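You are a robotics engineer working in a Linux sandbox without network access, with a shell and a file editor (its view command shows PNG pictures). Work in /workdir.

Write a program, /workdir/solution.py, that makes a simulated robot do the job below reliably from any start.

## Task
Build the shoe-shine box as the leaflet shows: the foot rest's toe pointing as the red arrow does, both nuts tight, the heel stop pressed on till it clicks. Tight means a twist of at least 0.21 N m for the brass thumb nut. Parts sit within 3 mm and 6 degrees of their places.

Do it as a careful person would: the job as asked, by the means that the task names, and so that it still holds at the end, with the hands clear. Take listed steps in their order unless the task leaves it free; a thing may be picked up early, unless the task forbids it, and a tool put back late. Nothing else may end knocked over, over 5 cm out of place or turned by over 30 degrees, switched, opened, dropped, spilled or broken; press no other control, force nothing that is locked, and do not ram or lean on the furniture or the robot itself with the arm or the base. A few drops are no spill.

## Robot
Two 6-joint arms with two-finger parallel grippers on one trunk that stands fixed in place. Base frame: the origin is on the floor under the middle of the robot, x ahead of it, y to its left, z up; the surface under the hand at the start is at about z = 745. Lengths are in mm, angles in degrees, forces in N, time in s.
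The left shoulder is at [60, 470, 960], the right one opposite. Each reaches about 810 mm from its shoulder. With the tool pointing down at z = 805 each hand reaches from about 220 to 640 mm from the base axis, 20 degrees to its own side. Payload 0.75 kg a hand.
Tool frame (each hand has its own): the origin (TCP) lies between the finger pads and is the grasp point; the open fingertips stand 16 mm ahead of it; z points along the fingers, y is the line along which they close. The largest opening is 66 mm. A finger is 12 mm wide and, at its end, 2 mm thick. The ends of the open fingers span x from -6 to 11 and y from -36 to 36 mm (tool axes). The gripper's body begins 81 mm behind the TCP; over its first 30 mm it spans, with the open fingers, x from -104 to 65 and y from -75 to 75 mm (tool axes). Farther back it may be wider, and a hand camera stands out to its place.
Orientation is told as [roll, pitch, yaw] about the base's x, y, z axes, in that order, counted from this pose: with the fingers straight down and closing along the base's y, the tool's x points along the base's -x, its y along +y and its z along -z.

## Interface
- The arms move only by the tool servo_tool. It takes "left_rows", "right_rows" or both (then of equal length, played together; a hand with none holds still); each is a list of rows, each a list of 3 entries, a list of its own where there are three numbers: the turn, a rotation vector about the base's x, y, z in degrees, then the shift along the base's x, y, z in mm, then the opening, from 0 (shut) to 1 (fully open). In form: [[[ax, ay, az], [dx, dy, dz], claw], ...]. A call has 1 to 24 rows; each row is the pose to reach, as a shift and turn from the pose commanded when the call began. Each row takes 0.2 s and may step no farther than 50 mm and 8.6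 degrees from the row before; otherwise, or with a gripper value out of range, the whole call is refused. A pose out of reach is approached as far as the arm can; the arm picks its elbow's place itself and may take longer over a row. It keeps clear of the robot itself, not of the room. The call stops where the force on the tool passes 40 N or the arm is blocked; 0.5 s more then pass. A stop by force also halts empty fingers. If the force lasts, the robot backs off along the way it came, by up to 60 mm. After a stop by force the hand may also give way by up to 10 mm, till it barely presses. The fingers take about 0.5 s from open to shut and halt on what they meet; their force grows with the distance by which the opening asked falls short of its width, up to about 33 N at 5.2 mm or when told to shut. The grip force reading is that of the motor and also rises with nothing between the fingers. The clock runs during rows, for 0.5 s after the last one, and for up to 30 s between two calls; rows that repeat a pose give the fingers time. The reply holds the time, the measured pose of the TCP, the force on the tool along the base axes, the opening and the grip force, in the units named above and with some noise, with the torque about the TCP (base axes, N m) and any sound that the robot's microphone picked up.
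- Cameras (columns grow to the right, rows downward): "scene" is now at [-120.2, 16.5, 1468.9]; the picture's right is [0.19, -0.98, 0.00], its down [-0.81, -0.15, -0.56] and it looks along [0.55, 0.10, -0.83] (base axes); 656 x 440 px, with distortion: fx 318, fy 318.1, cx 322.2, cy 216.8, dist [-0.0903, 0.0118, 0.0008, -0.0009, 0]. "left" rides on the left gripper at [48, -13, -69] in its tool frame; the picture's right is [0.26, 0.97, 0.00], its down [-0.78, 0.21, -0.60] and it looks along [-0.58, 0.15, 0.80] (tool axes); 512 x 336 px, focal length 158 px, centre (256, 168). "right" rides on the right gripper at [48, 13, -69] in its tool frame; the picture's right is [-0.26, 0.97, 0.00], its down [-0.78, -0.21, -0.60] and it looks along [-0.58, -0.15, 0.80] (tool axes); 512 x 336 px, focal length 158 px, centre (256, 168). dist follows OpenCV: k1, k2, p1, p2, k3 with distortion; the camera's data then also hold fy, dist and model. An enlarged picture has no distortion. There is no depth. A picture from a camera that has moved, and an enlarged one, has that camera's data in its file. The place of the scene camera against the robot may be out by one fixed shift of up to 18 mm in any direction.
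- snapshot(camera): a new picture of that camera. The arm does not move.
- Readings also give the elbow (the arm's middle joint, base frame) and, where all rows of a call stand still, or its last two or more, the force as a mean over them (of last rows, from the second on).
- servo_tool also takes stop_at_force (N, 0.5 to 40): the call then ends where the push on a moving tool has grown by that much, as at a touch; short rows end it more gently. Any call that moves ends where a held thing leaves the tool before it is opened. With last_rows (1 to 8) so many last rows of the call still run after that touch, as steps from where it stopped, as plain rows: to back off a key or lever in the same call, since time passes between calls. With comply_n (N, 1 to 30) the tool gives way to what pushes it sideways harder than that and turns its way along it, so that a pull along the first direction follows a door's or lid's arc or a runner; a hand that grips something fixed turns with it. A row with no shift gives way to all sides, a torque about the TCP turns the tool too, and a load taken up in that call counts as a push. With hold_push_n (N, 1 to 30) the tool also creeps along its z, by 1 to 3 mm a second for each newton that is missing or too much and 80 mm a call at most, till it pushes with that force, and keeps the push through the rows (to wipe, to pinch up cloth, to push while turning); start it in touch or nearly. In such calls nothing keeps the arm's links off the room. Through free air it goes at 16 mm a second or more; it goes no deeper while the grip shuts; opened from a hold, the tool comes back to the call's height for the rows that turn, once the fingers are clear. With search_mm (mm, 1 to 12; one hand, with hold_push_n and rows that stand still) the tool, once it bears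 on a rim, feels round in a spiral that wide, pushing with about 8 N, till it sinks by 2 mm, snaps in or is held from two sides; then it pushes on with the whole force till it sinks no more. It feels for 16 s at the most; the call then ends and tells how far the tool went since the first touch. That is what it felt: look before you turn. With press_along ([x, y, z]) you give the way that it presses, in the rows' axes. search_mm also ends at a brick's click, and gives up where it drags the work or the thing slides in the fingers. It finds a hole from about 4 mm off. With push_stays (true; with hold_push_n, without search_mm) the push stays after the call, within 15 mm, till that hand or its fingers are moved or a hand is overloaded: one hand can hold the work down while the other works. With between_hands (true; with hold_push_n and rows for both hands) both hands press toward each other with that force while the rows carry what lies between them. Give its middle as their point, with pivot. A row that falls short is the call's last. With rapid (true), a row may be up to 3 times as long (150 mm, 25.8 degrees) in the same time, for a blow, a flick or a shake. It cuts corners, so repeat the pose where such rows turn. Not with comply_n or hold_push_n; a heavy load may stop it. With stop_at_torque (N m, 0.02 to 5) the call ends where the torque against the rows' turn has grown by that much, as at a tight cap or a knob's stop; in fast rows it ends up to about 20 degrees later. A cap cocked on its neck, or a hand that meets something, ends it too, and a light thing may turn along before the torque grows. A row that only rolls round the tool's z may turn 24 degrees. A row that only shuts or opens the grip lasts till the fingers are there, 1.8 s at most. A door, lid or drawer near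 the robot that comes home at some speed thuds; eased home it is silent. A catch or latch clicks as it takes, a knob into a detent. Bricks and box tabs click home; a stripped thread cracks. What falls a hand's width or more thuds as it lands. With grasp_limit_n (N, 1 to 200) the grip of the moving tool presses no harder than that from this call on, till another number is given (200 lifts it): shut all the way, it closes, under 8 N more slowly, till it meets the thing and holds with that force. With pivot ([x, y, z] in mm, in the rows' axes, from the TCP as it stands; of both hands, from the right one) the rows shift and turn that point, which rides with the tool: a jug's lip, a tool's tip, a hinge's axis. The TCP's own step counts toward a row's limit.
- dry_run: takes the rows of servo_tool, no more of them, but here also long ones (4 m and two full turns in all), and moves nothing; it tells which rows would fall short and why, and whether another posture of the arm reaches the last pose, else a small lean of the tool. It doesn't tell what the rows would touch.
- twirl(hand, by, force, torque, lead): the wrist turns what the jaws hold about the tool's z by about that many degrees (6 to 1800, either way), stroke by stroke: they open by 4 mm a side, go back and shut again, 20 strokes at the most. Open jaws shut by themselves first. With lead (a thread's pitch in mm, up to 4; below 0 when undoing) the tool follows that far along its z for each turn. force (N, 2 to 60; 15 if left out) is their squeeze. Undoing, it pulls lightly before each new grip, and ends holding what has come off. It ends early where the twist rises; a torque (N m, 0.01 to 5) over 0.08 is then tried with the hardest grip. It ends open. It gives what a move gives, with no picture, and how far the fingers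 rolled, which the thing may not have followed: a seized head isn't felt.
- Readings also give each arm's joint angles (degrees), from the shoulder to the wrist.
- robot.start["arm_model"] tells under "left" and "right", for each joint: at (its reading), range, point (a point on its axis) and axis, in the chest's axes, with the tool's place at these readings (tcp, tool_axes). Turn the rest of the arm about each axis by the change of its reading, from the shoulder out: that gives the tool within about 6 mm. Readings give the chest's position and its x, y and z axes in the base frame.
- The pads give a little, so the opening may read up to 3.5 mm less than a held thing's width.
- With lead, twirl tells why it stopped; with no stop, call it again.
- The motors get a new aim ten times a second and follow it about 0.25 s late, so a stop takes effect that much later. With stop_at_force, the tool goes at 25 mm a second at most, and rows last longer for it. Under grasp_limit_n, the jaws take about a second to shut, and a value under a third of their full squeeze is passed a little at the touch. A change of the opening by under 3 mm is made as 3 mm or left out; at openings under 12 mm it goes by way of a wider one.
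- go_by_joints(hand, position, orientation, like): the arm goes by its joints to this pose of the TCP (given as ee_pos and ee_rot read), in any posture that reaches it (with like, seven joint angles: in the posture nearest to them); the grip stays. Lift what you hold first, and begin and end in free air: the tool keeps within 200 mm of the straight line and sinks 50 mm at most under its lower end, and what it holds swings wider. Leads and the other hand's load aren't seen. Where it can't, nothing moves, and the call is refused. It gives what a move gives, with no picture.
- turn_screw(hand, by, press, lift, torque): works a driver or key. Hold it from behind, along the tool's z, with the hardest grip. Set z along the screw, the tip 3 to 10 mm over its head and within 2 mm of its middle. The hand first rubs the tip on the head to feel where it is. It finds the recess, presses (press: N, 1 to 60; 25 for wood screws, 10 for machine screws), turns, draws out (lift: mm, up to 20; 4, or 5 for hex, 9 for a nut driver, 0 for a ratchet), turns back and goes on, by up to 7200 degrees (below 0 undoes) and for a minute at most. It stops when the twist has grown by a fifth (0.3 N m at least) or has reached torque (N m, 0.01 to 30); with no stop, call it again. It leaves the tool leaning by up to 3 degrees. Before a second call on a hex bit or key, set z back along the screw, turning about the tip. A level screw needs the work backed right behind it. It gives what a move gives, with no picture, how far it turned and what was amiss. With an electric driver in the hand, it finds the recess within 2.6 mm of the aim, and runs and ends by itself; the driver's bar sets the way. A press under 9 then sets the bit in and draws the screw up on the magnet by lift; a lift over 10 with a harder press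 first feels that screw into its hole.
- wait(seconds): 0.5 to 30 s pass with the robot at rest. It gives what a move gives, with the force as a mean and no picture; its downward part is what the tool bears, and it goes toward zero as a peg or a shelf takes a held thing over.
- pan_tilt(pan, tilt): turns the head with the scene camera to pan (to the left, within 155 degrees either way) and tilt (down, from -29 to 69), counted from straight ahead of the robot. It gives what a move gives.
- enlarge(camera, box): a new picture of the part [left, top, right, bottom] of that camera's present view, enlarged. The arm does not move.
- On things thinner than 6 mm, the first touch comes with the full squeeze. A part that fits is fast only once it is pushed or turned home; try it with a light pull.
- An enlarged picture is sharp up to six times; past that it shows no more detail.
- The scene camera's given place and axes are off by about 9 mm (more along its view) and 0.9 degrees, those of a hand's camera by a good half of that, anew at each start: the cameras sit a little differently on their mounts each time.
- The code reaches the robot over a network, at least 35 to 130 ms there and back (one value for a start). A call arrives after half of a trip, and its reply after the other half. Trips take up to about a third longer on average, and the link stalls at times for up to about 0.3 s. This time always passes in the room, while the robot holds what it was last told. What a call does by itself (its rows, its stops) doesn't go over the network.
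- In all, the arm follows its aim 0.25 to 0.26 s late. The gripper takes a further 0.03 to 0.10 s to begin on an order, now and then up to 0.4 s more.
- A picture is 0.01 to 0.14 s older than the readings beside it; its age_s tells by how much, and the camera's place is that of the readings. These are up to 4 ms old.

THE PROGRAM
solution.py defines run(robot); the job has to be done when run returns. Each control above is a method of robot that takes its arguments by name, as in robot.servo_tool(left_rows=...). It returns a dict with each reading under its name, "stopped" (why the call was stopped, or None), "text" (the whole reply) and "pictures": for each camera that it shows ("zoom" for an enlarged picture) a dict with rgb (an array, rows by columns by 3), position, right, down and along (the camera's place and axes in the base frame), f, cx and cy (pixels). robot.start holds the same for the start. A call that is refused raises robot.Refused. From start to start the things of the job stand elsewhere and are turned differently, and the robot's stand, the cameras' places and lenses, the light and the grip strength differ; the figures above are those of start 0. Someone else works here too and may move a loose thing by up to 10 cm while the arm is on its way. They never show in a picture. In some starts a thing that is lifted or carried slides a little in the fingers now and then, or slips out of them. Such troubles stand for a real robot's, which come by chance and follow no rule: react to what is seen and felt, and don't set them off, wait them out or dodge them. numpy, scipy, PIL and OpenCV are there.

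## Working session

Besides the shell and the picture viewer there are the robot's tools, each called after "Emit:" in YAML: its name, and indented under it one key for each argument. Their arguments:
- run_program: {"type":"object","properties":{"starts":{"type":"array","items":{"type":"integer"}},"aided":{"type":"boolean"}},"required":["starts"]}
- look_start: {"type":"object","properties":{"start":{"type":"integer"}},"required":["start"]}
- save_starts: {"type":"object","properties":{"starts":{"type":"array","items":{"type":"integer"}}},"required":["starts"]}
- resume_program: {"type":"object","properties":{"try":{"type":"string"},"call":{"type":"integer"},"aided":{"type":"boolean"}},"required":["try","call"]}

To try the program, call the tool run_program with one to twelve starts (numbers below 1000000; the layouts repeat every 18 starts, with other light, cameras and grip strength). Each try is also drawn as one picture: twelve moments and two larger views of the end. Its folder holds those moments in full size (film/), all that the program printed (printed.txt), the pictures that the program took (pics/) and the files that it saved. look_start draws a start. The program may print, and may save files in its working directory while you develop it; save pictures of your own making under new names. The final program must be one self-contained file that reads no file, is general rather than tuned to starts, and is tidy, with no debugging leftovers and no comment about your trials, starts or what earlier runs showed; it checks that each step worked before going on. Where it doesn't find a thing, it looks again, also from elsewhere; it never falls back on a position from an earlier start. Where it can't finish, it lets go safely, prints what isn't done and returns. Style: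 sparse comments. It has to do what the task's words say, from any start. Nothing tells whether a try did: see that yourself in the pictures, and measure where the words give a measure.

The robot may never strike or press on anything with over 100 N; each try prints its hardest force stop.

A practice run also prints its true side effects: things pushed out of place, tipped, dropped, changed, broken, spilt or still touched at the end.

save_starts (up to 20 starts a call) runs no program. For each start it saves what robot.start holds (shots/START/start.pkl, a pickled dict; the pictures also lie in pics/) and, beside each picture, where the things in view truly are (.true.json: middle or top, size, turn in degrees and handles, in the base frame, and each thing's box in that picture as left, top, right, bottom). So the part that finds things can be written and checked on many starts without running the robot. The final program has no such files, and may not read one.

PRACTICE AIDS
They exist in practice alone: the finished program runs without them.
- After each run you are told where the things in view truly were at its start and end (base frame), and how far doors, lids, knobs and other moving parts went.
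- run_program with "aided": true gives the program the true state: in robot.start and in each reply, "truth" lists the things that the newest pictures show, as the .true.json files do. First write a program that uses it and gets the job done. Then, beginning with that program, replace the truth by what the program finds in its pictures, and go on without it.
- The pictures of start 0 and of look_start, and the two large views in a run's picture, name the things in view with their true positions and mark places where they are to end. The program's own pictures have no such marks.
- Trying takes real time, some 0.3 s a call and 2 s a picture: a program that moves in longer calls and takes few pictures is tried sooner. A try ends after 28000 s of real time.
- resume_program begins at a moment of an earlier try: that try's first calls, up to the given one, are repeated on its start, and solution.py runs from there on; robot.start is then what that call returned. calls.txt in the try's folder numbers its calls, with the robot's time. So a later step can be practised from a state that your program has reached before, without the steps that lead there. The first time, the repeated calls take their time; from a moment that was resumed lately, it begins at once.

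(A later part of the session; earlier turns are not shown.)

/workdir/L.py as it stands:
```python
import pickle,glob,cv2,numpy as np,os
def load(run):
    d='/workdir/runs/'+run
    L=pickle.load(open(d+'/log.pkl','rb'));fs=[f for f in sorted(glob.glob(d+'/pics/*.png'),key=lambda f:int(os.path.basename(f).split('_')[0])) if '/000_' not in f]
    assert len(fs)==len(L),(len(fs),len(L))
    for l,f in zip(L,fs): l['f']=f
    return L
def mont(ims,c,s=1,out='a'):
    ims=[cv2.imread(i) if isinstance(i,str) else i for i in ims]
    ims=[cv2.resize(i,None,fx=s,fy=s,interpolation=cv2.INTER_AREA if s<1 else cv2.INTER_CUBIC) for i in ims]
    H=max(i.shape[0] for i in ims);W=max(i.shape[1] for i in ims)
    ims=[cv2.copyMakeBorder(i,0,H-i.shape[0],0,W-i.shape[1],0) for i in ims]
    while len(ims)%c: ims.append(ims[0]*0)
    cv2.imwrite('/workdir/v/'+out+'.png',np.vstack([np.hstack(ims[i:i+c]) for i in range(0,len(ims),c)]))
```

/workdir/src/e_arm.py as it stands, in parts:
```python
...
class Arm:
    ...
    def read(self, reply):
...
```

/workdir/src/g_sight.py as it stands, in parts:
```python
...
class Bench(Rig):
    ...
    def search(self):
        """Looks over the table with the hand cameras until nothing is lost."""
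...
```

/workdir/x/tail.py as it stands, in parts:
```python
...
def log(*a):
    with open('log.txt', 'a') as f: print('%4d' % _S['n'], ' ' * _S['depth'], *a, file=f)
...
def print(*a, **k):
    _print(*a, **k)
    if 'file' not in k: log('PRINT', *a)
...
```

View /workdir/runs/020_start5/film.png

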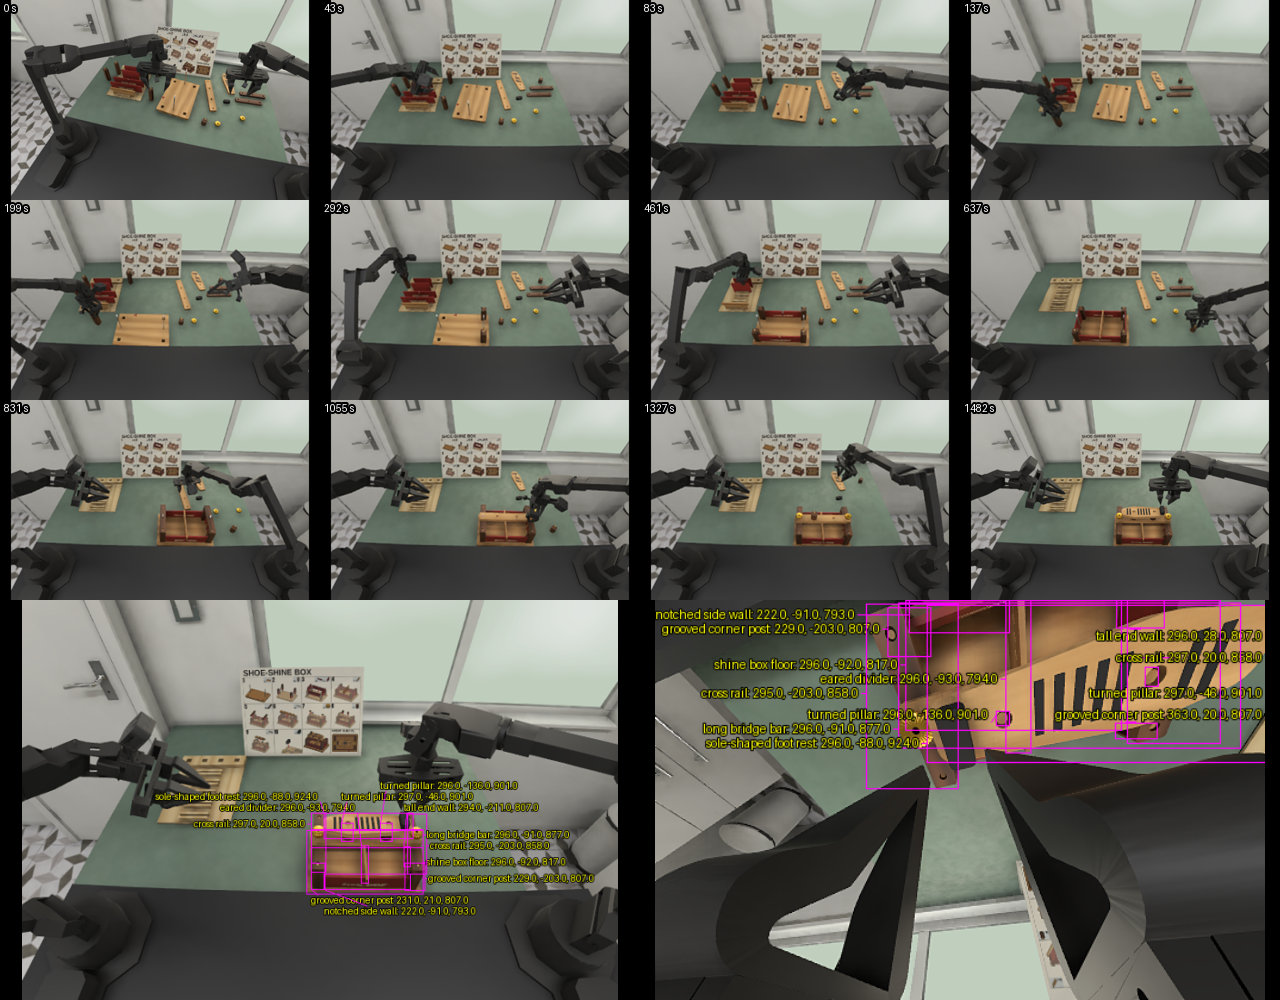

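```bash
cd /workdir; for s in 0 4 5 8; do echo == $s; grep -E "PRINT|NOT ACC|PLACED|SOUND|STOPPED" runs/020_start$s/log.txt | grep -v "PLACED post" | cut -c1-130; done
```

```text
== 0
 251      PLACED side wall [-0.5 -0.5 -0.6 -0.2 0.1 -0.1] 0.55
 300      PLACED side wall [-0.5 -0.7 -0.6 -0.3 -0.2 0.2] 0.55
 334      PLACED end wall [-0.6 0.3 0.1 0.0 -0.1 -0.1] 0.57
 370      PLACED end wall [-1.0 0.2 -0.4 0.3 -0.1 0.1] 0.48
 407      PLACED divider [0.5 0.6 -0.4 -0.2 -0.1 -0.4] 0.51
 490      PLACED rail [0.3 -0.0 0.8 0.3 0.2 0.1] 0.84
 527      PLACED rail [0.4 -0.6 0.4 0.1 0.6 -0.1] 0.69
 554      PLACED bridge [0.2 -0.3 0.4 -0.2 0.1 -0.1] 0.67
 578    PRINT strokes: 7
 582    STOPPED twirl the grip shut on nothing
 582    PRINT stopped: the grip shut on nothing
 589       PLACED nut [-0.1 0.1 3.7 0.2 -0.0 34.5] 0.41
 589      NOT ACCEPTED
 608    PRINT strokes: 8
 612    PRINT strokes: 4
 619       PLACED nut [0.1 0.7 3.1 -1.9 0.6 -148.7] 0.48
 619      NOT ACCEPTED
 651      PLACED pillar [0.2 0.3 0.3 -0.2 -0.2 0.4] 0.76
 679      PLACED pillar [0.6 -0.1 0.4 -0.2 0.0 0.0] 0.69
 736      PLACED foot rest [1.7 -0.2 1.7 -0.7 0.4 -0.1] 0.77
 767       PLACED heel stop [0.9 1.0 1.5 2.8 5.3 4.2] 0.44
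 767      NOT ACCEPTED
== 4
 256      PLACED side wall [0.9 0.2 -0.6 -0.1 -0.1 0.2] 0.52
 286      PLACED side wall [-0.1 -0.1 -0.5 -0.3 -0.3 0.3] 0.51
 316      PLACED end wall [0.7 0.5 0.3 0.2 0.0 0.2] 0.53
 349      PLACED end wall [0.7 -0.0 -0.5 -0.2 0.1 0.0] 0.49
 387      PLACED divider [-0.8 -1.0 -0.8 1.3 -0.2 0.3] 0.50
 404  PRINT Setback: the box is not where it was
 469      PLACED rail [0.0 -0.0 0.7 0.3 0.3 -0.1] 0.77
 522      PLACED rail [-0.0 -1.0 0.7 0.2 0.5 -0.1] 0.62
 565      PLACED bridge [0.6 -0.6 8.7 0.3 0.1 0.1] 0.67
 565     NOT ACCEPTED
 597      PLACED bridge [0.3 0.2 0.3 0.2 -0.0 0.0] 0.66
 615    STOPPED twirl the grip shut on nothing
 615    PRINT stopped: the grip shut on nothing
 619    STOPPED twirl the grip shut on nothing
 619    SOUND heard: thud
 619    PRINT stopped: the grip shut on nothing
 626       PLACED nut [6.1 -1.7 7.9 3.5 -3.2 30.2] 0.06
 626      NOT ACCEPTED
 646    STOPPED twirl the grip shut on nothing
 646    PRINT stopped: the grip shut on nothing
 650    STOPPED twirl it turns too hard, or the strokes slip, at about 0.14 N m
 650    PRINT stopped: it turns too hard, or the strokes slip, at about 0.14 N m
 657       PLACED nut [-0.2 -0.8 -7.5 -2.0 0.7 -14.8] 0.08
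 657      NOT ACCEPTED
 689      PLACED pillar [0.4 -0.4 -0.0 0.2 0.1 -0.1] 0.74
 719      PLACED pillar [0.4 0.0 -0.0 -0.3 -0.5 0.1] 0.68
 749      PLACED foot rest [-0.7 0.7 1.0 0.4 -0.5 0.1] 0.74
 777       PLACED heel stop [-0.2 -0.2 2.5 0.0 -0.3 0.8] 0.60
== 5
 244      PLACED side wall [0.8 -0.0 -0.8 -0.1 0.0 0.2] 0.54
 273      PLACED side wall [0.4 0.4 -0.1 -0.2 -0.3 0.4] 0.58
 303      PLACED end wall [-0.4 0.2 0.2 0.0 0.1 -0.0] 0.59
 335      PLACED end wall [1.8 0.3 -0.6 0.1 0.0 0.3] 0.54
 373      PLACED divider [-0.6 1.4 -0.1 0.1 0.0 0.0] 0.48
 458      PLACED rail [0.1 0.1 0.7 0.4 0.4 0.1] 0.78
 499      PLACED rail [0.6 0.3 0.3 0.0 0.3 -0.2] 0.75
 528      PLACED bridge [-0.0 -0.4 0.3 -0.2 0.1 -0.0] 0.70
 546    PRINT strokes: 5
 550    PRINT strokes: 6
 557       PLACED nut [-0.3 -0.5 2.8 -1.4 -1.2 -156.1] 0.45
 557      NOT ACCEPTED
 576    STOPPED twirl the twist at the wrist rose to the torque asked for
 576    PRINT stopped: the twist at the wrist rose to the torque asked for
 580    PRINT strokes: 6
 587       PLACED nut [2.6 6.0 1.3 -6.1 -7.8 -149.1] 0.29
 587      NOT ACCEPTED
 615      PLACED pillar [-0.2 -0.6 0.1 0.1 -0.1 -0.3] 0.73
 645      PLACED pillar [-0.6 -0.5 0.1 -0.0 0.1 -0.9] 0.73
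 679      PLACED foot rest [1.6 -0.8 1.5 -0.8 0.4 -0.3] 0.77
 707       PLACED heel stop [-0.1 0.7 2.3 -0.1 -0.0 -0.1] 0.57
== 8
 267      PLACED side wall [1.3 -0.2 -0.8 -0.2 -0.0 -0.1] 0.46
 295      PLACED side wall [-0.5 -0.1 -0.6 -0.2 0.0 -0.0] 0.56
 324      PLACED end wall [-0.8 -0.3 0.2 0.1 0.1 -0.2] 0.48
 324  PRINT Setback: a end wall can't be taken
 333  PRINT Setback: a end wall can't be taken
 339  PRINT Setback: a end wall can't be taken
 345  PRINT Setback: a end wall can't be taken
 351  PRINT Setback: a end wall can't be taken
 357  PRINT Setback: a end wall can't be taken
 363  PRINT Setback: a end wall can't be taken
```

```bash
cd /workdir && for s in 0 5; do echo == $s; awk '/ tighten /{p=1} /CK/{if(p&&c++>0){p=0;c=0}} p' runs/020_start$s/log.txt | grep -E "tighten|off|PRINT|PLACED" | cut -c1-150; done; grep -A28 -E "^(578|582) twirl" runs/020_start0/replies.txt | grep -v -E "^left|chest|head pan" | cut -c1-220 | head -34
```

```text
== 0
 573   tighten R nut (-112.0 0.0 133.0 y-60.0 t0.0) t918 c219
 577      off [0.8 -0.9 -3.3 0.1 0.1 0.0]
 578    PRINT strokes: 7
 581      off [-0.0 -0.6 -6.8 -0.6 0.4 -145.4]
 582    PRINT stopped: the grip shut on nothing
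 585      off [-0.7 0.6 -6.4 0.2 0.0 34.9]
 589       PLACED nut [-0.1 0.1 3.7 0.2 -0.0 34.5] 0.41
 603     off [-1.3 5.4 6.7 -0.1 0.5 1.7]
 603   tighten R nut (112.0 0.0 133.0 y-30.0 t0.0) t1037 c229
 607      off [1.6 -1.0 0.2 -0.2 -0.2 -0.2]
 608    PRINT strokes: 8
 611      off [-2.4 -0.4 1.3 3.9 2.3 -148.3]
 612    PRINT strokes: 4
 615      off [1.1 1.1 -5.8 3.1 1.6 -148.1]
 619       PLACED nut [0.1 0.7 3.1 -1.9 0.6 -148.7] 0.48
 633     off [1.9 3.2 7.7 -0.1 -0.7 0.4]
== 5
 541   tighten R nut (-112.0 0.0 133.0 y-90.0 t0.0) t896 c206
 545      off [1.1 0.3 -3.3 -0.0 0.2 -0.3]
 546    PRINT strokes: 5
 549      off [0.3 -0.9 -6.0 -0.5 -0.6 -148.3]
 550    PRINT strokes: 6
 553      off [-0.2 -0.3 -7.0 -1.7 -0.7 -156.0]
 557       PLACED nut [-0.3 -0.5 2.8 -1.4 -1.2 -156.1] 0.45
 571     off [-3.8 3.3 5.4 0.2 0.6 0.3]
 571   tighten R nut (112.0 0.0 133.0 y-60.0 t0.0) t1081 c218
 575      off [0.3 -0.5 -3.6 -0.2 -0.1 -0.1]
 576    PRINT stopped: the twist at the wrist rose to the torque asked for
 579      off [9.2 6.2 -10.1 -0.3 -2.1 -62.8]
 580    PRINT strokes: 6
 583      off [5.1 9.0 -7.0 -3.0 -2.0 -150.5]
 587       PLACED nut [2.6 6.0 1.3 -6.1 -7.8 -149.1] 0.29
 601     off [1.2 -6.9 7.0 0.2 -0.3 0.9]
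578 twirl {'hand': 'right', 'by': 1080, 'force': 15, 'torque': 0.3, 'lead': 1.5} time: 992.7
right_ee_pos: [295.1, -227.0, 895.9]
right_ee_rot: [-1.1, 0.2, -104.0]
right_wrist_force: [-0.2, -1.3, -1.1]
right_mean force: [-0.74, -1.0, -0.76]
right_wrist_torque: [-0.02, 0.07, 0.04]
right_grip_width: 45.4
right_grip_force: 0.1
right_joint angles: [45.3, 4.8, 0.0, 117.1, 1.3, 58.5, 148.6]
right_elbow: [119.9, -410.0, 1253.9]
fingers rolled: 1050.0
strokes: 7
579 enlarge {'camera': 'right', 'box': [55, 0, 415, 236]} 1.42 times; it has an f, cx and cy of its own
580 enlarge {'camera': 'left', 'box': [201, 54, 287, 110]} 5.95 times; it has an f, cx and cy of its own
581 enlarge {'camera': 'scene', 'box': [363, 223, 473, 296]} 5.74 times; it has an f, cx and cy of its own
582 twirl {'hand': 'right', 'by': 1080, 'force': 15, 'torque': 0.3, 'lead': 1.5} time: 1012.2
right_ee_pos: [292.7, -227.2, 895.2]
right_ee_rot: [1.3, -0.6, 76.7]
right_wrist_force: [-0.1, -0.1, -0.6]
right_mean force: [0.51, 0.2, -0.49]
right_wrist_torque: [-0.05, 0.1, 0.12]
right_grip_width: 33.2
right_grip_force: 15.6
right_joint angles: [45.3, 4.5, 0.0, 117.6, 1.7, 58.1, -32.3]
right_elbow: [118.1, -410.9, 1253.7]
fingers rolled: 0.0
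strokes: 0
stopped: the grip shut on nothing
583 enlarge {'camera': 'right', 'box': [53, 0, 408, 234]} 1.44 times; it has an f, cx and cy of its own
584 enlarge {'camera': 'left', 'box': [201, 54, 286, 110]} 6.00 times; it has an f, cx and cy of its own
585 enlarge {'camera': 'scene', 'box': [364, 223, 473, 296]} 5.80 times; it has an f, cx and cy of its own
586 go_by_joints {'hand': 'right', 'position': [295.0391217817685, -224.48112854526093, 942.0708202078031], 'like': [45.292952071138885, 0.16762944378144937, 0.0, 113.01906916101584, 1.7847390402458692, 65.76370669439105
```

```bash
cd /workdir && python3 - <<'E'
import re
for s in (0,4,5):
    T=open('runs/020_start%d/replies.txt'%s).read()
    bl=re.split(r'\n(?=\d+ \w+ \{)',T); prev=None
    for b in bl:
        if 'right_ee_pos' in b:
            def g(b,k): return re.search(k+r': (.*)',b).group(1)
            if ' twirl ' in b.split('\n')[0]:
                for x in (prev,b): print(s,x.split()[0],g(x,'time'),g(x,'right_ee_pos'),g(x,'right_ee_rot'),g(x,'right_wrist_force'),g(x,'right_wrist_torque'),g(x,'right_grip_width'),g(x,'right_joint angles'))
                print('   ',[l for l in b.split('\n')[1:] if not re.match('left|right_|chest|head',l)])
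            prev=b
E
```

```text
0 574 925.9 [298.5, -224.8, 903.2] [1.2, -0.4, 42.5] [0.3, 0.3, 1.0] [-0.08, 0.02, 0.01] 28.9 [45.1, 4.3, 0.0, 116.1, 1.4, 59.2, 1.9]
0 578 992.7 [295.1, -227.0, 895.9] [-1.1, 0.2, -104.0] [-0.2, -1.3, -1.1] [-0.02, 0.07, 0.04] 45.4 [45.3, 4.8, 0.0, 117.1, 1.3, 58.5, 148.6]
    ['fingers rolled: 1050.0', 'strokes: 7']
0 578 992.7 [295.1, -227.0, 895.9] [-1.1, 0.2, -104.0] [-0.2, -1.3, -1.1] [-0.02, 0.07, 0.04] 45.4 [45.3, 4.8, 0.0, 117.1, 1.3, 58.5, 148.6]
0 582 1012.2 [292.7, -227.2, 895.2] [1.3, -0.6, 76.7] [-0.1, -0.1, -0.6] [-0.05, 0.1, 0.12] 33.2 [45.3, 4.5, 0.0, 117.6, 1.7, 58.1, -32.3]
    ['fingers rolled: 0.0', 'strokes: 0', 'stopped: the grip shut on nothing']
0 604 1044.8 [303.1, -2.6, 907.0] [2.1, -0.1, 56.5] [0.9, 0.5, 2.5] [-0.04, 0.05, -0.04] 29.1 [61.7, 37.7, 0.0, 62.7, 2.1, 79.4, 4.8]
0 608 1135.2 [300.2, -4.8, 907.9] [-2.9, 0.9, -91.5] [0.1, -0.7, -0.9] [0.02, -0.05, 0.05] 65.7 [61.6, 37.5, 0.0, 62.9, 3.1, 80.1, 152.5]
    ['fingers rolled: 603.0', 'strokes: 8']
0 608 1135.2 [300.2, -4.8, 907.9] [-2.9, 0.9, -91.5] [0.1, -0.7, -0.9] [0.02, -0.05, 0.05] 65.7 [61.6, 37.5, 0.0, 62.9, 3.1, 80.1, 152.5]
0 612 1210.0 [299.3, 0.4, 904.9] [-2.6, 0.9, -91.0] [-1.0, -2.8, -0.2] [0.0, -0.03, 0.01] 65.5 [62.0, 38.6, 0.0, 61.6, 2.7, 80.2, 152.5]
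    ['fingers rolled: 180.0', 'strokes: 4']
4 611 972.8 [302.4, -226.8, 907.5] [-2.5, -0.8, 46.0] [-0.8, 0.6, 9.0] [-0.09, 0.09, 0.01] 28.0 [46.5, 3.9, 0.0, 115.7, -2.9, 59.7, 1.9]
4 615 995.4 [311.3, -228.7, 914.8] [-2.8, 1.2, 76.0] [3.2, 0.5, 3.3] [-0.02, -0.06, 0.0] 15.0 [45.6, 4.3, 0.0, 113.6, -3.5, 61.7, -28.8]
    ['fingers rolled: 150.0', 'strokes: 2', 'stopped: the grip shut on nothing']
4 615 995.4 [311.3, -228.7, 914.8] [-2.8, 1.2, 76.0] [3.2, 0.5, 3.3] [-0.02, -0.06, 0.0] 15.0 [45.6, 4.3, 0.0, 113.6, -3.5, 61.7, -28.8]
4 619 1025.2 [305.7, -232.0, 914.3] [-2.9, 1.0, 76.1] [-0.7, -0.3, 0.9] [0.02, -0.01, 0.01] 0.0 [45.9, 3.1, 0.0, 115.2, -3.5, 61.1, -28.6]
    ['heard: thud', 'fingers rolled: 180.0', 'strokes: 2', 'stopped: the grip shut on nothing']
4 642 1061.6 [306.2, -4.2, 910.5] [-2.0, 0.5, 59.8] [-0.9, -2.7, -1.4] [0.06, -0.04, -0.02] 28.0 [62.9, 38.3, 0.0, 60.9, -2.0, 81.5, 3.3]
4 646 1111.5 [303.7, -1.3, 900.6] [-1.4, 1.8, 91.8] [-1.0, -0.5, -0.2] [0.13, -0.04, -0.01] 5.2 [63.3, 39.4, 0.0, 60.9, -2.1, 80.6, -28.2]
    ['fingers rolled: 330.0', 'strokes: 3', 'stopped: the grip shut on nothing']
4 646 1111.5 [303.7, -1.3, 900.6] [-1.4, 1.8, 91.8] [-1.0, -0.5, -0.2] [0.13, -0.04, -0.01] 5.2 [63.3, 39.4, 0.0, 60.9, -2.1, 80.6, -28.2]
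4 650 1152.2 [303.5, -1.3, 897.1] [-1.6, -0.4, 45.5] [1.4, 4.6, 2.7] [-0.08, 0.05, 0.03] 65.5 [63.2, 38.9, 0.0, 62.6, -1.7, 78.7, 18.0]
    ['fingers rolled: 213.0', 'strokes: 4', 'stopped: it turns too hard, or the strokes slip, at about 0.14 N m']
5 542 905.9 [300.9, -218.5, 904.3] [1.1, -2.7, 42.3] [-0.3, -1.3, 1.3] [0.05, -0.04, -0.02] 29.0 [45.7, 3.9, 0.0, 116.4, 1.1, 57.0, 2.7]
5 546 973.9 [300.7, -219.8, 899.8] [0.4, 2.5, -105.9] [0.3, -0.6, 0.7] [0.04, 0.0, 0.01] 66.0 [45.6, 4.3, 0.0, 116.9, 1.1, 56.4, 150.9]
    ['fingers rolled: 690.0', 'strokes: 5']
5 546 973.9 [300.7, -219.8, 899.8] [0.4, 2.5, -105.9] [0.3, -0.6, 0.7] [0.04, 0.0, 0.01] 66.0 [45.6, 4.3, 0.0, 116.9, 1.1, 56.4, 150.9]
5 550 1054.7 [299.5, -219.6, 896.1] [-0.6, 1.7, -114.0] [-1.3, -1.9, -0.7] [0.01, -0.02, 0.1] 65.6 [45.6, 5.2, 0.0, 116.6, 1.4, 56.8, 158.7]
    ['fingers rolled: 502.0', 'strokes: 6']
5 572 1088.3 [304.8, 5.1, 906.2] [1.2, -1.7, 57.5] [-0.8, -0.2, 0.9] [-0.09, 0.07, 0.03] 29.0 [62.4, 38.4, 0.0, 61.6, 1.0, 78.3, 4.6]
5 576 1186.7 [297.4, 19.7, 897.4] [2.8, 0.6, -2.5] [0.7, 1.3, 0.7] [-0.01, 0.0, -0.04] 65.8 [63.5, 40.7, 0.0, 59.2, 1.8, 77.8, 65.7]
    ['fingers rolled: 716.0', 'strokes: 7', 'stopped: the twist at the wrist rose to the torque asked for']
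5 576 1186.7 [297.4, 19.7, 897.4] [2.8, 0.6, -2.5] [0.7, 1.3, 0.7] [-0.01, 0.0, -0.04] 65.8 [63.5, 40.7, 0.0, 59.2, 1.8, 77.8, 65.7]
5 580 1258.2 [294.1, 25.8, 904.2] [-1.0, 3.6, -92.0] [-1.2, -2.3, -0.8] [-0.02, 0.01, 0.03] 65.6 [63.8, 40.9, 0.0, 57.6, 2.5, 78.6, 155.3]
    ['fingers rolled: 224.0', 'strokes: 6']
```

```bash
cd /workdir && for s in 0 4 5; do echo == $s; sed -n '/ press_heel /,$p' runs/020_start$s/log.txt | grep -E "press_heel|off|mv|PLACED" | cut -c1-150; done; python3 - <<'E'
import L,glob,re
ims=[]
for s in (0,4):
    t=open('runs/020_start%d/log.txt'%s).read(); t=t[t.index(' press_heel '):]
    n=re.findall(r'fit#(\d+)[^\n]*\n *\d+ +off',t)
    for k in (n[0],n[-1]):
        ims+=['runs/020_start%d/ov/%03d_%d.jpg'%(s,int(k),j) for j in (1,2)]
L.mont(ims,4,0.72)
E
```

```text
== 0
 749   press_heel R heel stop (-77.0 0.0 180.0 y180.0 t0.0) t1465 c343
 753      off [-0.7 0.7 -3.7 0.2 0.6 -0.1]
 754      mv miss [ 1.84 -0.28  3.83] [ 0.26 -0.49 -0.14] F [-0.1 -2.3  7.8] w 17.3
 757      off [-0.3 1.2 1.7 0.1 0.6 -0.2]
 758      mv miss [ 1.9  -0.62  8.36] [ 0.47 -0.45 -0.21] F [-3.  -5.4 14. ] w 17.3
 761      off [1.1 2.4 -0.1 0.9 0.2 -0.1]
 767       PLACED heel stop [0.9 1.0 1.5 2.8 5.3 4.2] 0.44
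== 4
 763   press_heel R heel stop (-77.0 0.0 180.0 y0.0 t0.0) t1348 c328
 767      off [-0.9 -0.1 -2.6 -0.1 0.0 0.0]
 768      mv miss [0.78 2.44 3.28] [ 0.42 -0.22  0.08] F [0.9 3.8 7.6] w 17.1
 771      off [-2.5 0.2 0.4 -0.0 -0.2 0.3]
 777       PLACED heel stop [-0.2 -0.2 2.5 0.0 -0.3 0.8] 0.60
== 5
 693   press_heel R heel stop (-77.0 0.0 180.0 y180.0 t0.0) t1456 c303
 697      off [-0.9 1.4 -3.1 0.1 0.7 -0.2]
 698      mv miss [1.63 0.25 3.88] [ 0.26 -0.34 -0.24] F [-1.1 -2.7  7.4] w 17.4
 701      off [-0.6 1.7 0.5 0.2 0.1 -0.4]
 707       PLACED heel stop [-0.1 0.7 2.3 -0.1 -0.0 -0.1] 0.57
```

View /workdir/v/a.png

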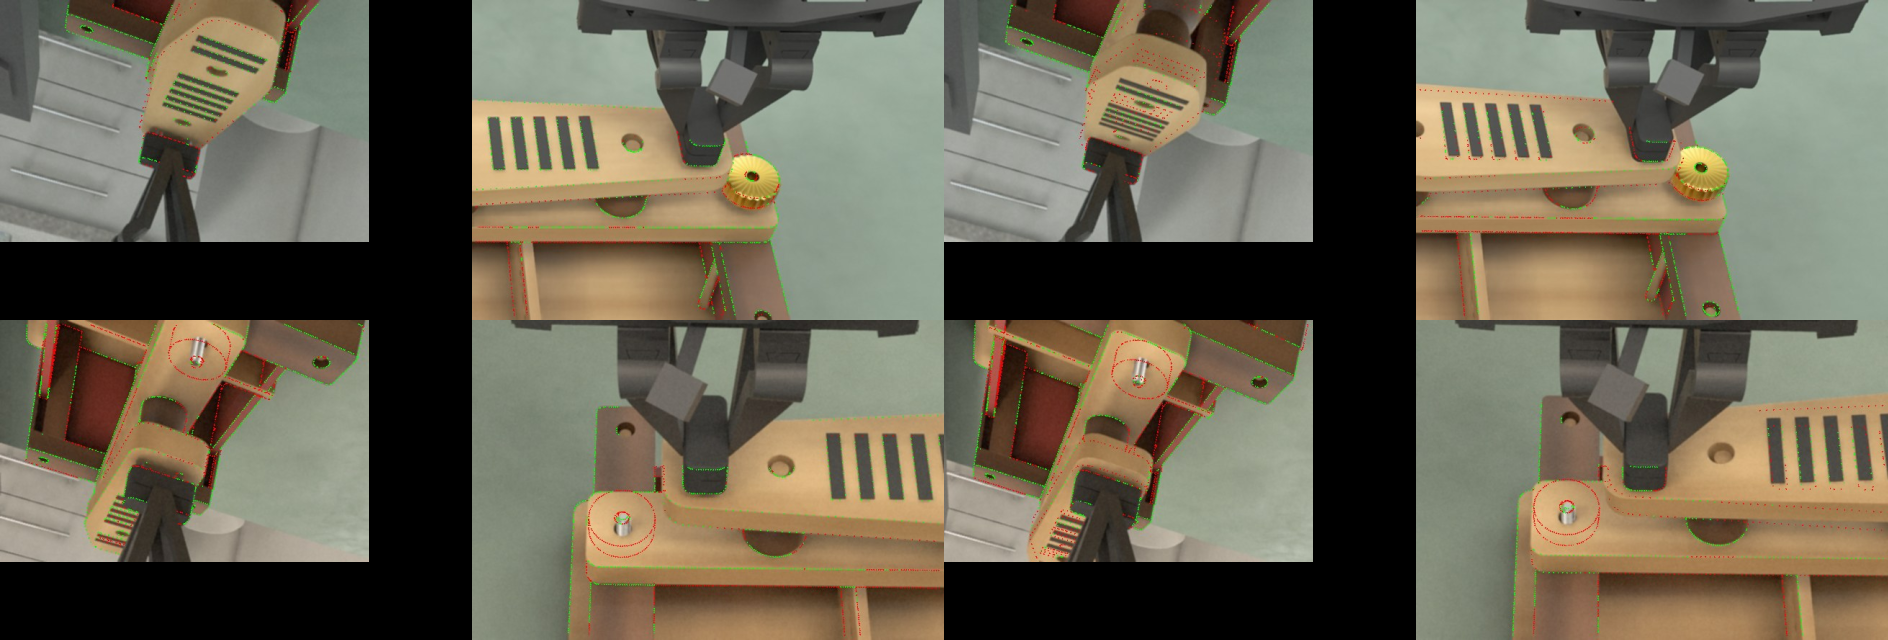

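```bash
cd /workdir; ls; wc -l src/*.py; cat mk.sh; cat src/a_geom.py src/b_parts.py
```

```text
L.py
log.txt
m.py
mk.sh
pics
runs
shots
solution.py
src
start0
t1.py
t10.py
t11.py
t12.py
t13.py
t14.py
t15.py
t16.py
t17.py
t18.py
t19.py
t2.py
t20.py
t21.py
t22.py
t23.py
t24.py
t25.py
t26.py
t27.py
t28.py
t29.py
t3.py
t30.py
t31.py
t32.py
t33.py
t34.py
t35.py
t36.py
t37.py
t38.py
t39.py
t4.py
t40.py
t41.py
t5.py
t6.py
t7.py
t8.py
t9.py
v
x
   198 src/a_geom.py
    76 src/b_parts.py
   207 src/c_vision.py
   210 src/d_find.py
   304 src/e_arm.py
   277 src/f_plan.py
   257 src/g_sight.py
   339 src/h_work.py
   116 src/i_job.py
  1984 total
#!/bin/bash
# mk.sh [checkpoint [experiment file]]
cd /workdir; { cat src/*.py; if [ -n "$1" ]; then echo "RESUME='/workdir/$1'"; else echo RESUME=None; fi; cat x/tail.py; [ -n "$2" ] && cat $2; } > solution.py; python3 -c "import solution"
"""Builds the shoe-shine box. Lengths are in mm, angles in radians."""
import functools
import itertools
from collections import Counter, namedtuple

import cv2
import numpy as np
from numpy.linalg import inv, norm
from scipy.linalg import block_diag
from scipy.optimize import least_squares
from scipy.spatial import ConvexHull, cKDTree
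from scipy.spatial.transform import Rotation

cv2.setNumThreads(1)
DEG = np.pi / 180
TABLE_Z = 745.0
UP = np.array([0.0, 0.0, 1.0])
DOWN = np.diag([-1.0, 1.0, -1.0])


# ---------------------------------------------------------------- geometry

def rot_x(a):
    c, s = np.cos(a), np.sin(a)
    return np.array([[1, 0, 0], [0, c, -s], [0, s, c]])


def rot_y(a):
    c, s = np.cos(a), np.sin(a)
    return np.array([[c, 0, s], [0, 1, 0], [-s, 0, c]])


def rot_z(a):
    c, s = np.cos(a), np.sin(a)
    return np.array([[c, -s, 0], [s, c, 0], [0, 0, 1]])


def pose(p=(0, 0, 0), R=None):
    M = np.eye(4)
    M[:3, 3] = p
    if R is not None:
        M[:3, :3] = R
    return M


def flat(x, y, z=0.0, yaw=0.0):
    return pose((x, y, z), rot_z(yaw))


def raised(M, dz):
    return pose((0, 0, dz)) @ M


def apply(M, points):
    return np.asarray(points) @ M[:3, :3].T + M[:3, 3]


def rotvec(R):
    return Rotation.from_matrix(R).as_rotvec()


def rotmat(v):
    return cv2.Rodrigues(np.array(v, float))[0]


def twist(v):
    return pose(v[:3], rotmat(v[3:]))


def untwist(M):
    return np.r_[M[:3, 3], rotvec(M[:3, :3])]


def blend(A, B, s):
    return pose(A[:3, 3] + s * (B[:3, 3] - A[:3, 3]), rotmat(s * rotvec(B[:3, :3] @ A[:3, :3].T)) @ A[:3, :3])


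def yaw_of(M):
    return np.arctan2(M[1, 0] - M[0, 1], M[0, 0] + M[1, 1])


def acos(c):
    return np.arccos(min(max(c, -1.0), 1.0))


def wrap(a, period=2 * np.pi):
    return (a + period / 2) % period - period / 2


def unit(v):
    return v / (norm(v, axis=-1, keepdims=True) + 1e-12)


def spread(shift, turn):
    """Six standard deviations from mm and degrees."""
    return np.r_[np.broadcast_to(shift, 3), np.broadcast_to(turn, 3) * DEG]


class Frame:
    def __init__(self, local, parent=None, model=None, kind=None):
        self.local, self.parent, self.kind = local, parent, kind
        self.model = MODELS[kind] if kind else model

    @property
    def world(self):
        return self.local if self.parent is None else self.parent.world @ self.local

    def chain(self):
        return [self] + (self.parent.chain() if self.parent else [])

    def attach(self, parent):
        world = self.world
        self.parent, self.local = parent, world if parent is None else inv(parent.world) @ world


class Model:
    """A union of convex solids, each given as (corner points, material)."""

    def __init__(self, *solids, step=1.0):
        planes, owner, edges, self.faces = [], [], [], []
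        for k, (points, _) in enumerate(solids):
            hull = ConvexHull(points)
            _, first, face = np.unique(hull.equations.round(4) + 0.0, axis=0, return_index=True, return_inverse=True)
            face = face.ravel()
            for i, j in zip(*np.nonzero(face[:, None] < face[hull.neighbors])):
                a, b = points[np.delete(hull.simplices[i], j)]
                n = int(np.ceil(norm(b - a) / step))
                sides = hull.equations[[i, hull.neighbors[i, j]], :3].ravel()
                edges.append(np.c_[a + np.outer(np.arange(n) + 0.5, (b - a) / n), np.tile(np.r_[(b - a) / n, sides], (n, 1))])
            planes.append(hull.equations[first])
            owner += [k] * len(first)
        self.planes, self.owner = np.vstack(planes), np.array(owner)
        self.first = np.searchsorted(self.owner, np.arange(len(solids)))
        self.material = np.array([m for _, m in solids])
        self.points, self.steps, self.side_a, self.side_b = np.split(np.vstack(edges), 4, axis=1)
        self.smooth = (self.side_a * self.side_b).sum(1) > np.cos(24 * DEG)
        self.solids = [p for p, _ in solids]
        self.corners = np.vstack(self.solids)
        self.low, self.high = self.corners.min(0), self.corners.max(0)
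        self.centre = (self.low + self.high) / 2
        self.radius = norm(self.corners - self.centre, axis=1).max()
        cloud = np.vstack([self.corners, self.points])
        self.cloud = cloud[np.unique((cloud // 5).astype(int), axis=0, return_index=True)[1]]
        self.body = self.solids[0] if self.radius > 160 else self.corners[ConvexHull(self.corners).vertices]

    def cast(self, origin, rays):
        """Distance along each ray to the first hit, and the plane that is hit."""
        slope = rays @ self.planes[:, :3].T
        slope[slope == 0] = 1e-12
        t = -(self.planes[:, :3] @ origin + self.planes[:, 3]) / slope
        inward = np.where(slope < 0, t, -np.inf)
        enter = np.maximum.reduceat(inward, self.first, axis=1)
        leave = np.minimum.reduceat(np.where(slope > 0, t, np.inf), self.first, axis=1)
        enter[(enter > leave) | (enter < 0)] = np.inf
        solid = enter.argmin(1)
        return enter.min(1), np.where(self.owner == solid[:, None], inward, -np.inf).argmax(1)

    def distance(self, points):
        """A lower bound on the distance of each point; negative inside."""
        d = points @ self.planes[:, :3].T + self.planes[:, 3]
        return np.maximum.reduceat(d, self.first, axis=-1).min(-1)


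def gap(a, A, b, B, enough=30.0):
    """Distance between two models at poses A and B, where it is under `enough`."""
    M, least = inv(A) @ B, enough
    if norm(apply(M, b.centre) - a.centre) < a.radius + b.radius + enough:
        for solid, other in ((a, b), (b, a)):
            p = apply(M, other.cloud)
            p = p[((p > solid.low - enough) & (p < solid.high + enough)).all(1)]
            least = min(least, solid.distance(p).min()) if len(p) else least
            M = inv(M)
    return least


def slab(outline, z0, z1, material):
    return np.array([(x, y, z) for x, y in outline for z in (z0, z1)], float), material


def box(x, y, z, material):
    """Each of x, y, z is a (low, high) pair or a width about zero."""
    spans = [(-s / 2, s / 2) if np.isscalar(s) else s for s in (x, y, z)]
    return np.array(list(itertools.product(*spans)), float), material


def lathe(x, y, profile, material, sides=24):
    a = np.arange(sides) * 2 * np.pi / sides
    return np.vstack([np.c_[x + r * np.cos(a), y + r * np.sin(a), np.full(sides, z)] for r, z in profile]), material


def disc(x, y, diameter, z, material):
    return lathe(x, y, [(diameter / 2, z - 0.1), (diameter / 2, z + 0.02)], material)


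def rounded(length, width, radius):
    a = np.linspace(0, np.pi / 2, 6)
    return [(sx * (length / 2 - radius + radius * np.cos(t)), sy * (width / 2 - radius + radius * np.sin(t)))
            for sx in (-1, 1) for sy in (-1, 1) for t in a]


# ---------------------------------------------------------------- the kit (origin: middle of the underside)

CLOTH, PINE, WALNUT, RED, BRASS, BLACK, STEEL, HOLE, BIRCH, PAPER, FINGER, ROBOT = range(12)
SIGNS = (-1, 1)
CORNERS = ((1, 1), (-1, 1), (-1, -1), (1, -1))
SOLE = [(-94.5, 11), (-93.6, 15), (-91.5, 18.4), (-88.5, 20.4), (-84.5, 21.5), (38, 29.2), (45, 29.1), (52, 28),
        (89.5, 18.2), (94, 16.4), (97.2, 13.1), (99, 9.4), (99.5, 5.4)]


def peg(x, y, diameter, z0, z1):
    r = diameter / 2
    return lathe(x, y, [(r, z0), (r, z1 - 2.2), (r - 1, z1)], PINE)


def board(length, height, material, bevels=1):
    """A 6 mm board that is bevelled along its lower edge, or along both."""
    profile = [(1.6, 0), (3, 3.4)] + ([(3, height - 3.4), (1.6, height)] if bevels == 2 else [(3, height)])
    return np.array([(a * length / 2, b * y, z) for a, b in CORNERS for y, z in profile]), material


MODELS = {
    "floor": Model(slab(rounded(280, 190, 8), 3, 21, PINE), box(200, 120, (0, 3), HOLE),
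                   slab([(40.7, -94.9), (40.7, -77.5), (60, -86.2)], 20.9, 21.02, STEEL),
                   *[box((112 * a - 8.2, 112 * a + 8.2), (66 * b - 8.2, 66 * b + 8.2), (20.9, 21.02), HOLE) for a, b in CORNERS],
                   *[lathe(112 * a, 0, [(2.9, 21), (2.9, 141.8), (2.1, 143)], STEEL, 16) for a in SIGNS]),
    "post": Model(box(15.6, 15.6, (0, 14), WALNUT), box((-14, 3.9), (-14, 3.9), (14, 98), WALNUT),
                  box((-7, 14), (-7, 14), (14, 98), WALNUT), box((11.1, 14), (-14, -7), (14, 98), WALNUT),
                  box((-14, -7), (11.1, 14), (14, 98), WALNUT), peg(0, 0, 8, 98, 110)),
    "side wall": Model(board(209, 37, RED), box((-104.5, -3.6), 6, (37, 55), RED), box((3.6, 104.5), 6, (37, 55), RED)),
    "end wall": Model(board(117, 83, RED, 2)),
    "divider": Model(board(139.6, 37, PINE), box(163, 6, (37, 55), PINE)),
    "rail": Model(slab(rounded(28, 160, 3.5), 0, 14, WALNUT), disc(0, 0, 6.7, 14, HOLE),
                  *[disc(0, 66 * a, 8.5, 14, HOLE) for a in SIGNS]),
    "bridge": Model(slab(rounded(256, 40, 6.5), 0, 14, PINE), *[disc(112 * a, 0, 6.9, 14, HOLE) for a in SIGNS],
                    *[peg(45 * a, 0, 10, 14, 25) for a in SIGNS]),
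    "nut": Model(lathe(0, 0, [(8.7, 0), (8.7, 6.5)], BRASS), lathe(0, 0, [(14.6, 6.5), (14.6, 15.5)], BRASS),
                 disc(0, 0, 6.3, 15.5, HOLE)),
    "pillar": Model(lathe(0, 0, [(14, 0), (14, 11), (11, 16.6)], WALNUT), lathe(0, 0, [(11, 16.6), (14, 22), (14, 34)], WALNUT),
                    peg(0, 0, 10, 34, 45)),
    "foot rest": Model(slab(SOLE + [(x, -y) for x, y in SOLE], 0, 13, PINE), *[disc(45 * a, 0, 10.5, 13, HOLE) for a in SIGNS],
                       *[lathe(-77, 10 * a, [(2.5, 13), (2.5, 22)], STEEL, 16) for a in SIGNS],
                       *[box((x - 3, x + 3), 33.4, (12.9, 13.02), STEEL) for x in (-22.3, -10.3, 1.7, 13.7, 25.7, 61.7, 73.7)]),
    "heel stop": Model(slab(rounded(17.8, 37.6, 4.5), 0, 16.5, BLACK)),
    "rack": Model(box((-115, 178), 224, (0, 6), BIRCH), box((127, 178), 224, (6, 21), BIRCH),
                  *[box((x + 8 * a - 4.5, x + 8 * a + 4.5), 90, (6, 20), BIRCH) for x in (-94, -47, 0, 47, 94) for a in SIGNS]),
    "leaflet": Model((np.array([(x, y, z) for x, z in ((0, 0), (140, 252), (150, 0)) for y in (-211, 211)], float), PAPER)),
}
KIT = {"bridge": 1, "foot rest": 1, "rail": 2, "post": 4, "pillar": 2, "nut": 2, "heel stop": 1}
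HALF_TURNS = [flat(0, 0), flat(0, 0, 0, np.pi)]
QUARTER_TURNS = [flat(0, 0, 0, k * np.pi / 2) for k in range(4)]
ROUND = ("nut", "pillar")
RESTS = {"post": [rot_y(a * DEG) for a in (0, 90, 76, 104)], "pillar": [rot_y(0), rot_y(np.pi / 2)]}
RACK_SLOTS = ((-94, "divider"), (-47, "side wall"), (0, "side wall"), (47, "end wall"), (94, "end wall"))

# Per material: mean tone, its scatter, and how the hues go with each other and with brightness.
TONES = np.array([
    (.01, .00, 4.68, .025, .02, .30, .30, .04, .03), (.36, -.27, 4.89, .03, .045, .36, -.42, -.10, .16),
    (.42, -.17, 3.95, .04, .06, .65, -.77, -.11, .16), (1.06, -.05, 3.79, .10, .045, .30, 1.03, -.08, .12),
    (.24, -.61, 4.81, .05, .21, .51, -.29, -.11, .45), (.12, .08, 3.71, .025, .025, .39, .07, .03, .04),
    (.25, -.12, 4.80, .08, .14, .45, -.50, .00, .00), (.44, -.39, 3.60, .15, .25, .60, -.50, .00, .00),
    (.29, -.19, 4.50, .025, .035, .38, -.34, -.07, .05), (.15, .03, 5.10, .022, .03, .25, .00, .00, .00),
    (.13, .05, 3.83, .03, .03, .49, .00, .02, .02), (.13, .05, 3.83, .03, .03, .49, .00, .02, .02)])
TONE_MEAN = TONES[:, :3]
TONE_ROOT = np.array([np.array([[1, -a, a * c - b], [0, 1, -c], [0, 0, 1]]) / t[3:6, None] for t in TONES for a, b, c in [t[6:]]])

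FINGER_TIP = [(-1.45, 0, 16), (8.75, 0, 16), (-1.45, 1, 16), (8.75, 1, 16),
              (-17.25, 4.2, -30), (17.15, 5.1, -30), (-15.25, 21.8, -30), (17.15, 23.8, -30)]
FINGER_BASE = [(x, y, z) for x, z in ((-17, -28), (17.5, -28), (-29, -58), (26, -42), (26, -58)) for y in (5, 27)]


def fingers(width, material):
    solids = [(FINGER_TIP, material), (FINGER_BASE, ROBOT)]
    return Model(*[((np.array(p) + [0, width / 2, 0]) * [1, s, 1], m) for p, m in solids for s in SIGNS],
                 step=1.0 if material == FINGER else 4.0)
```

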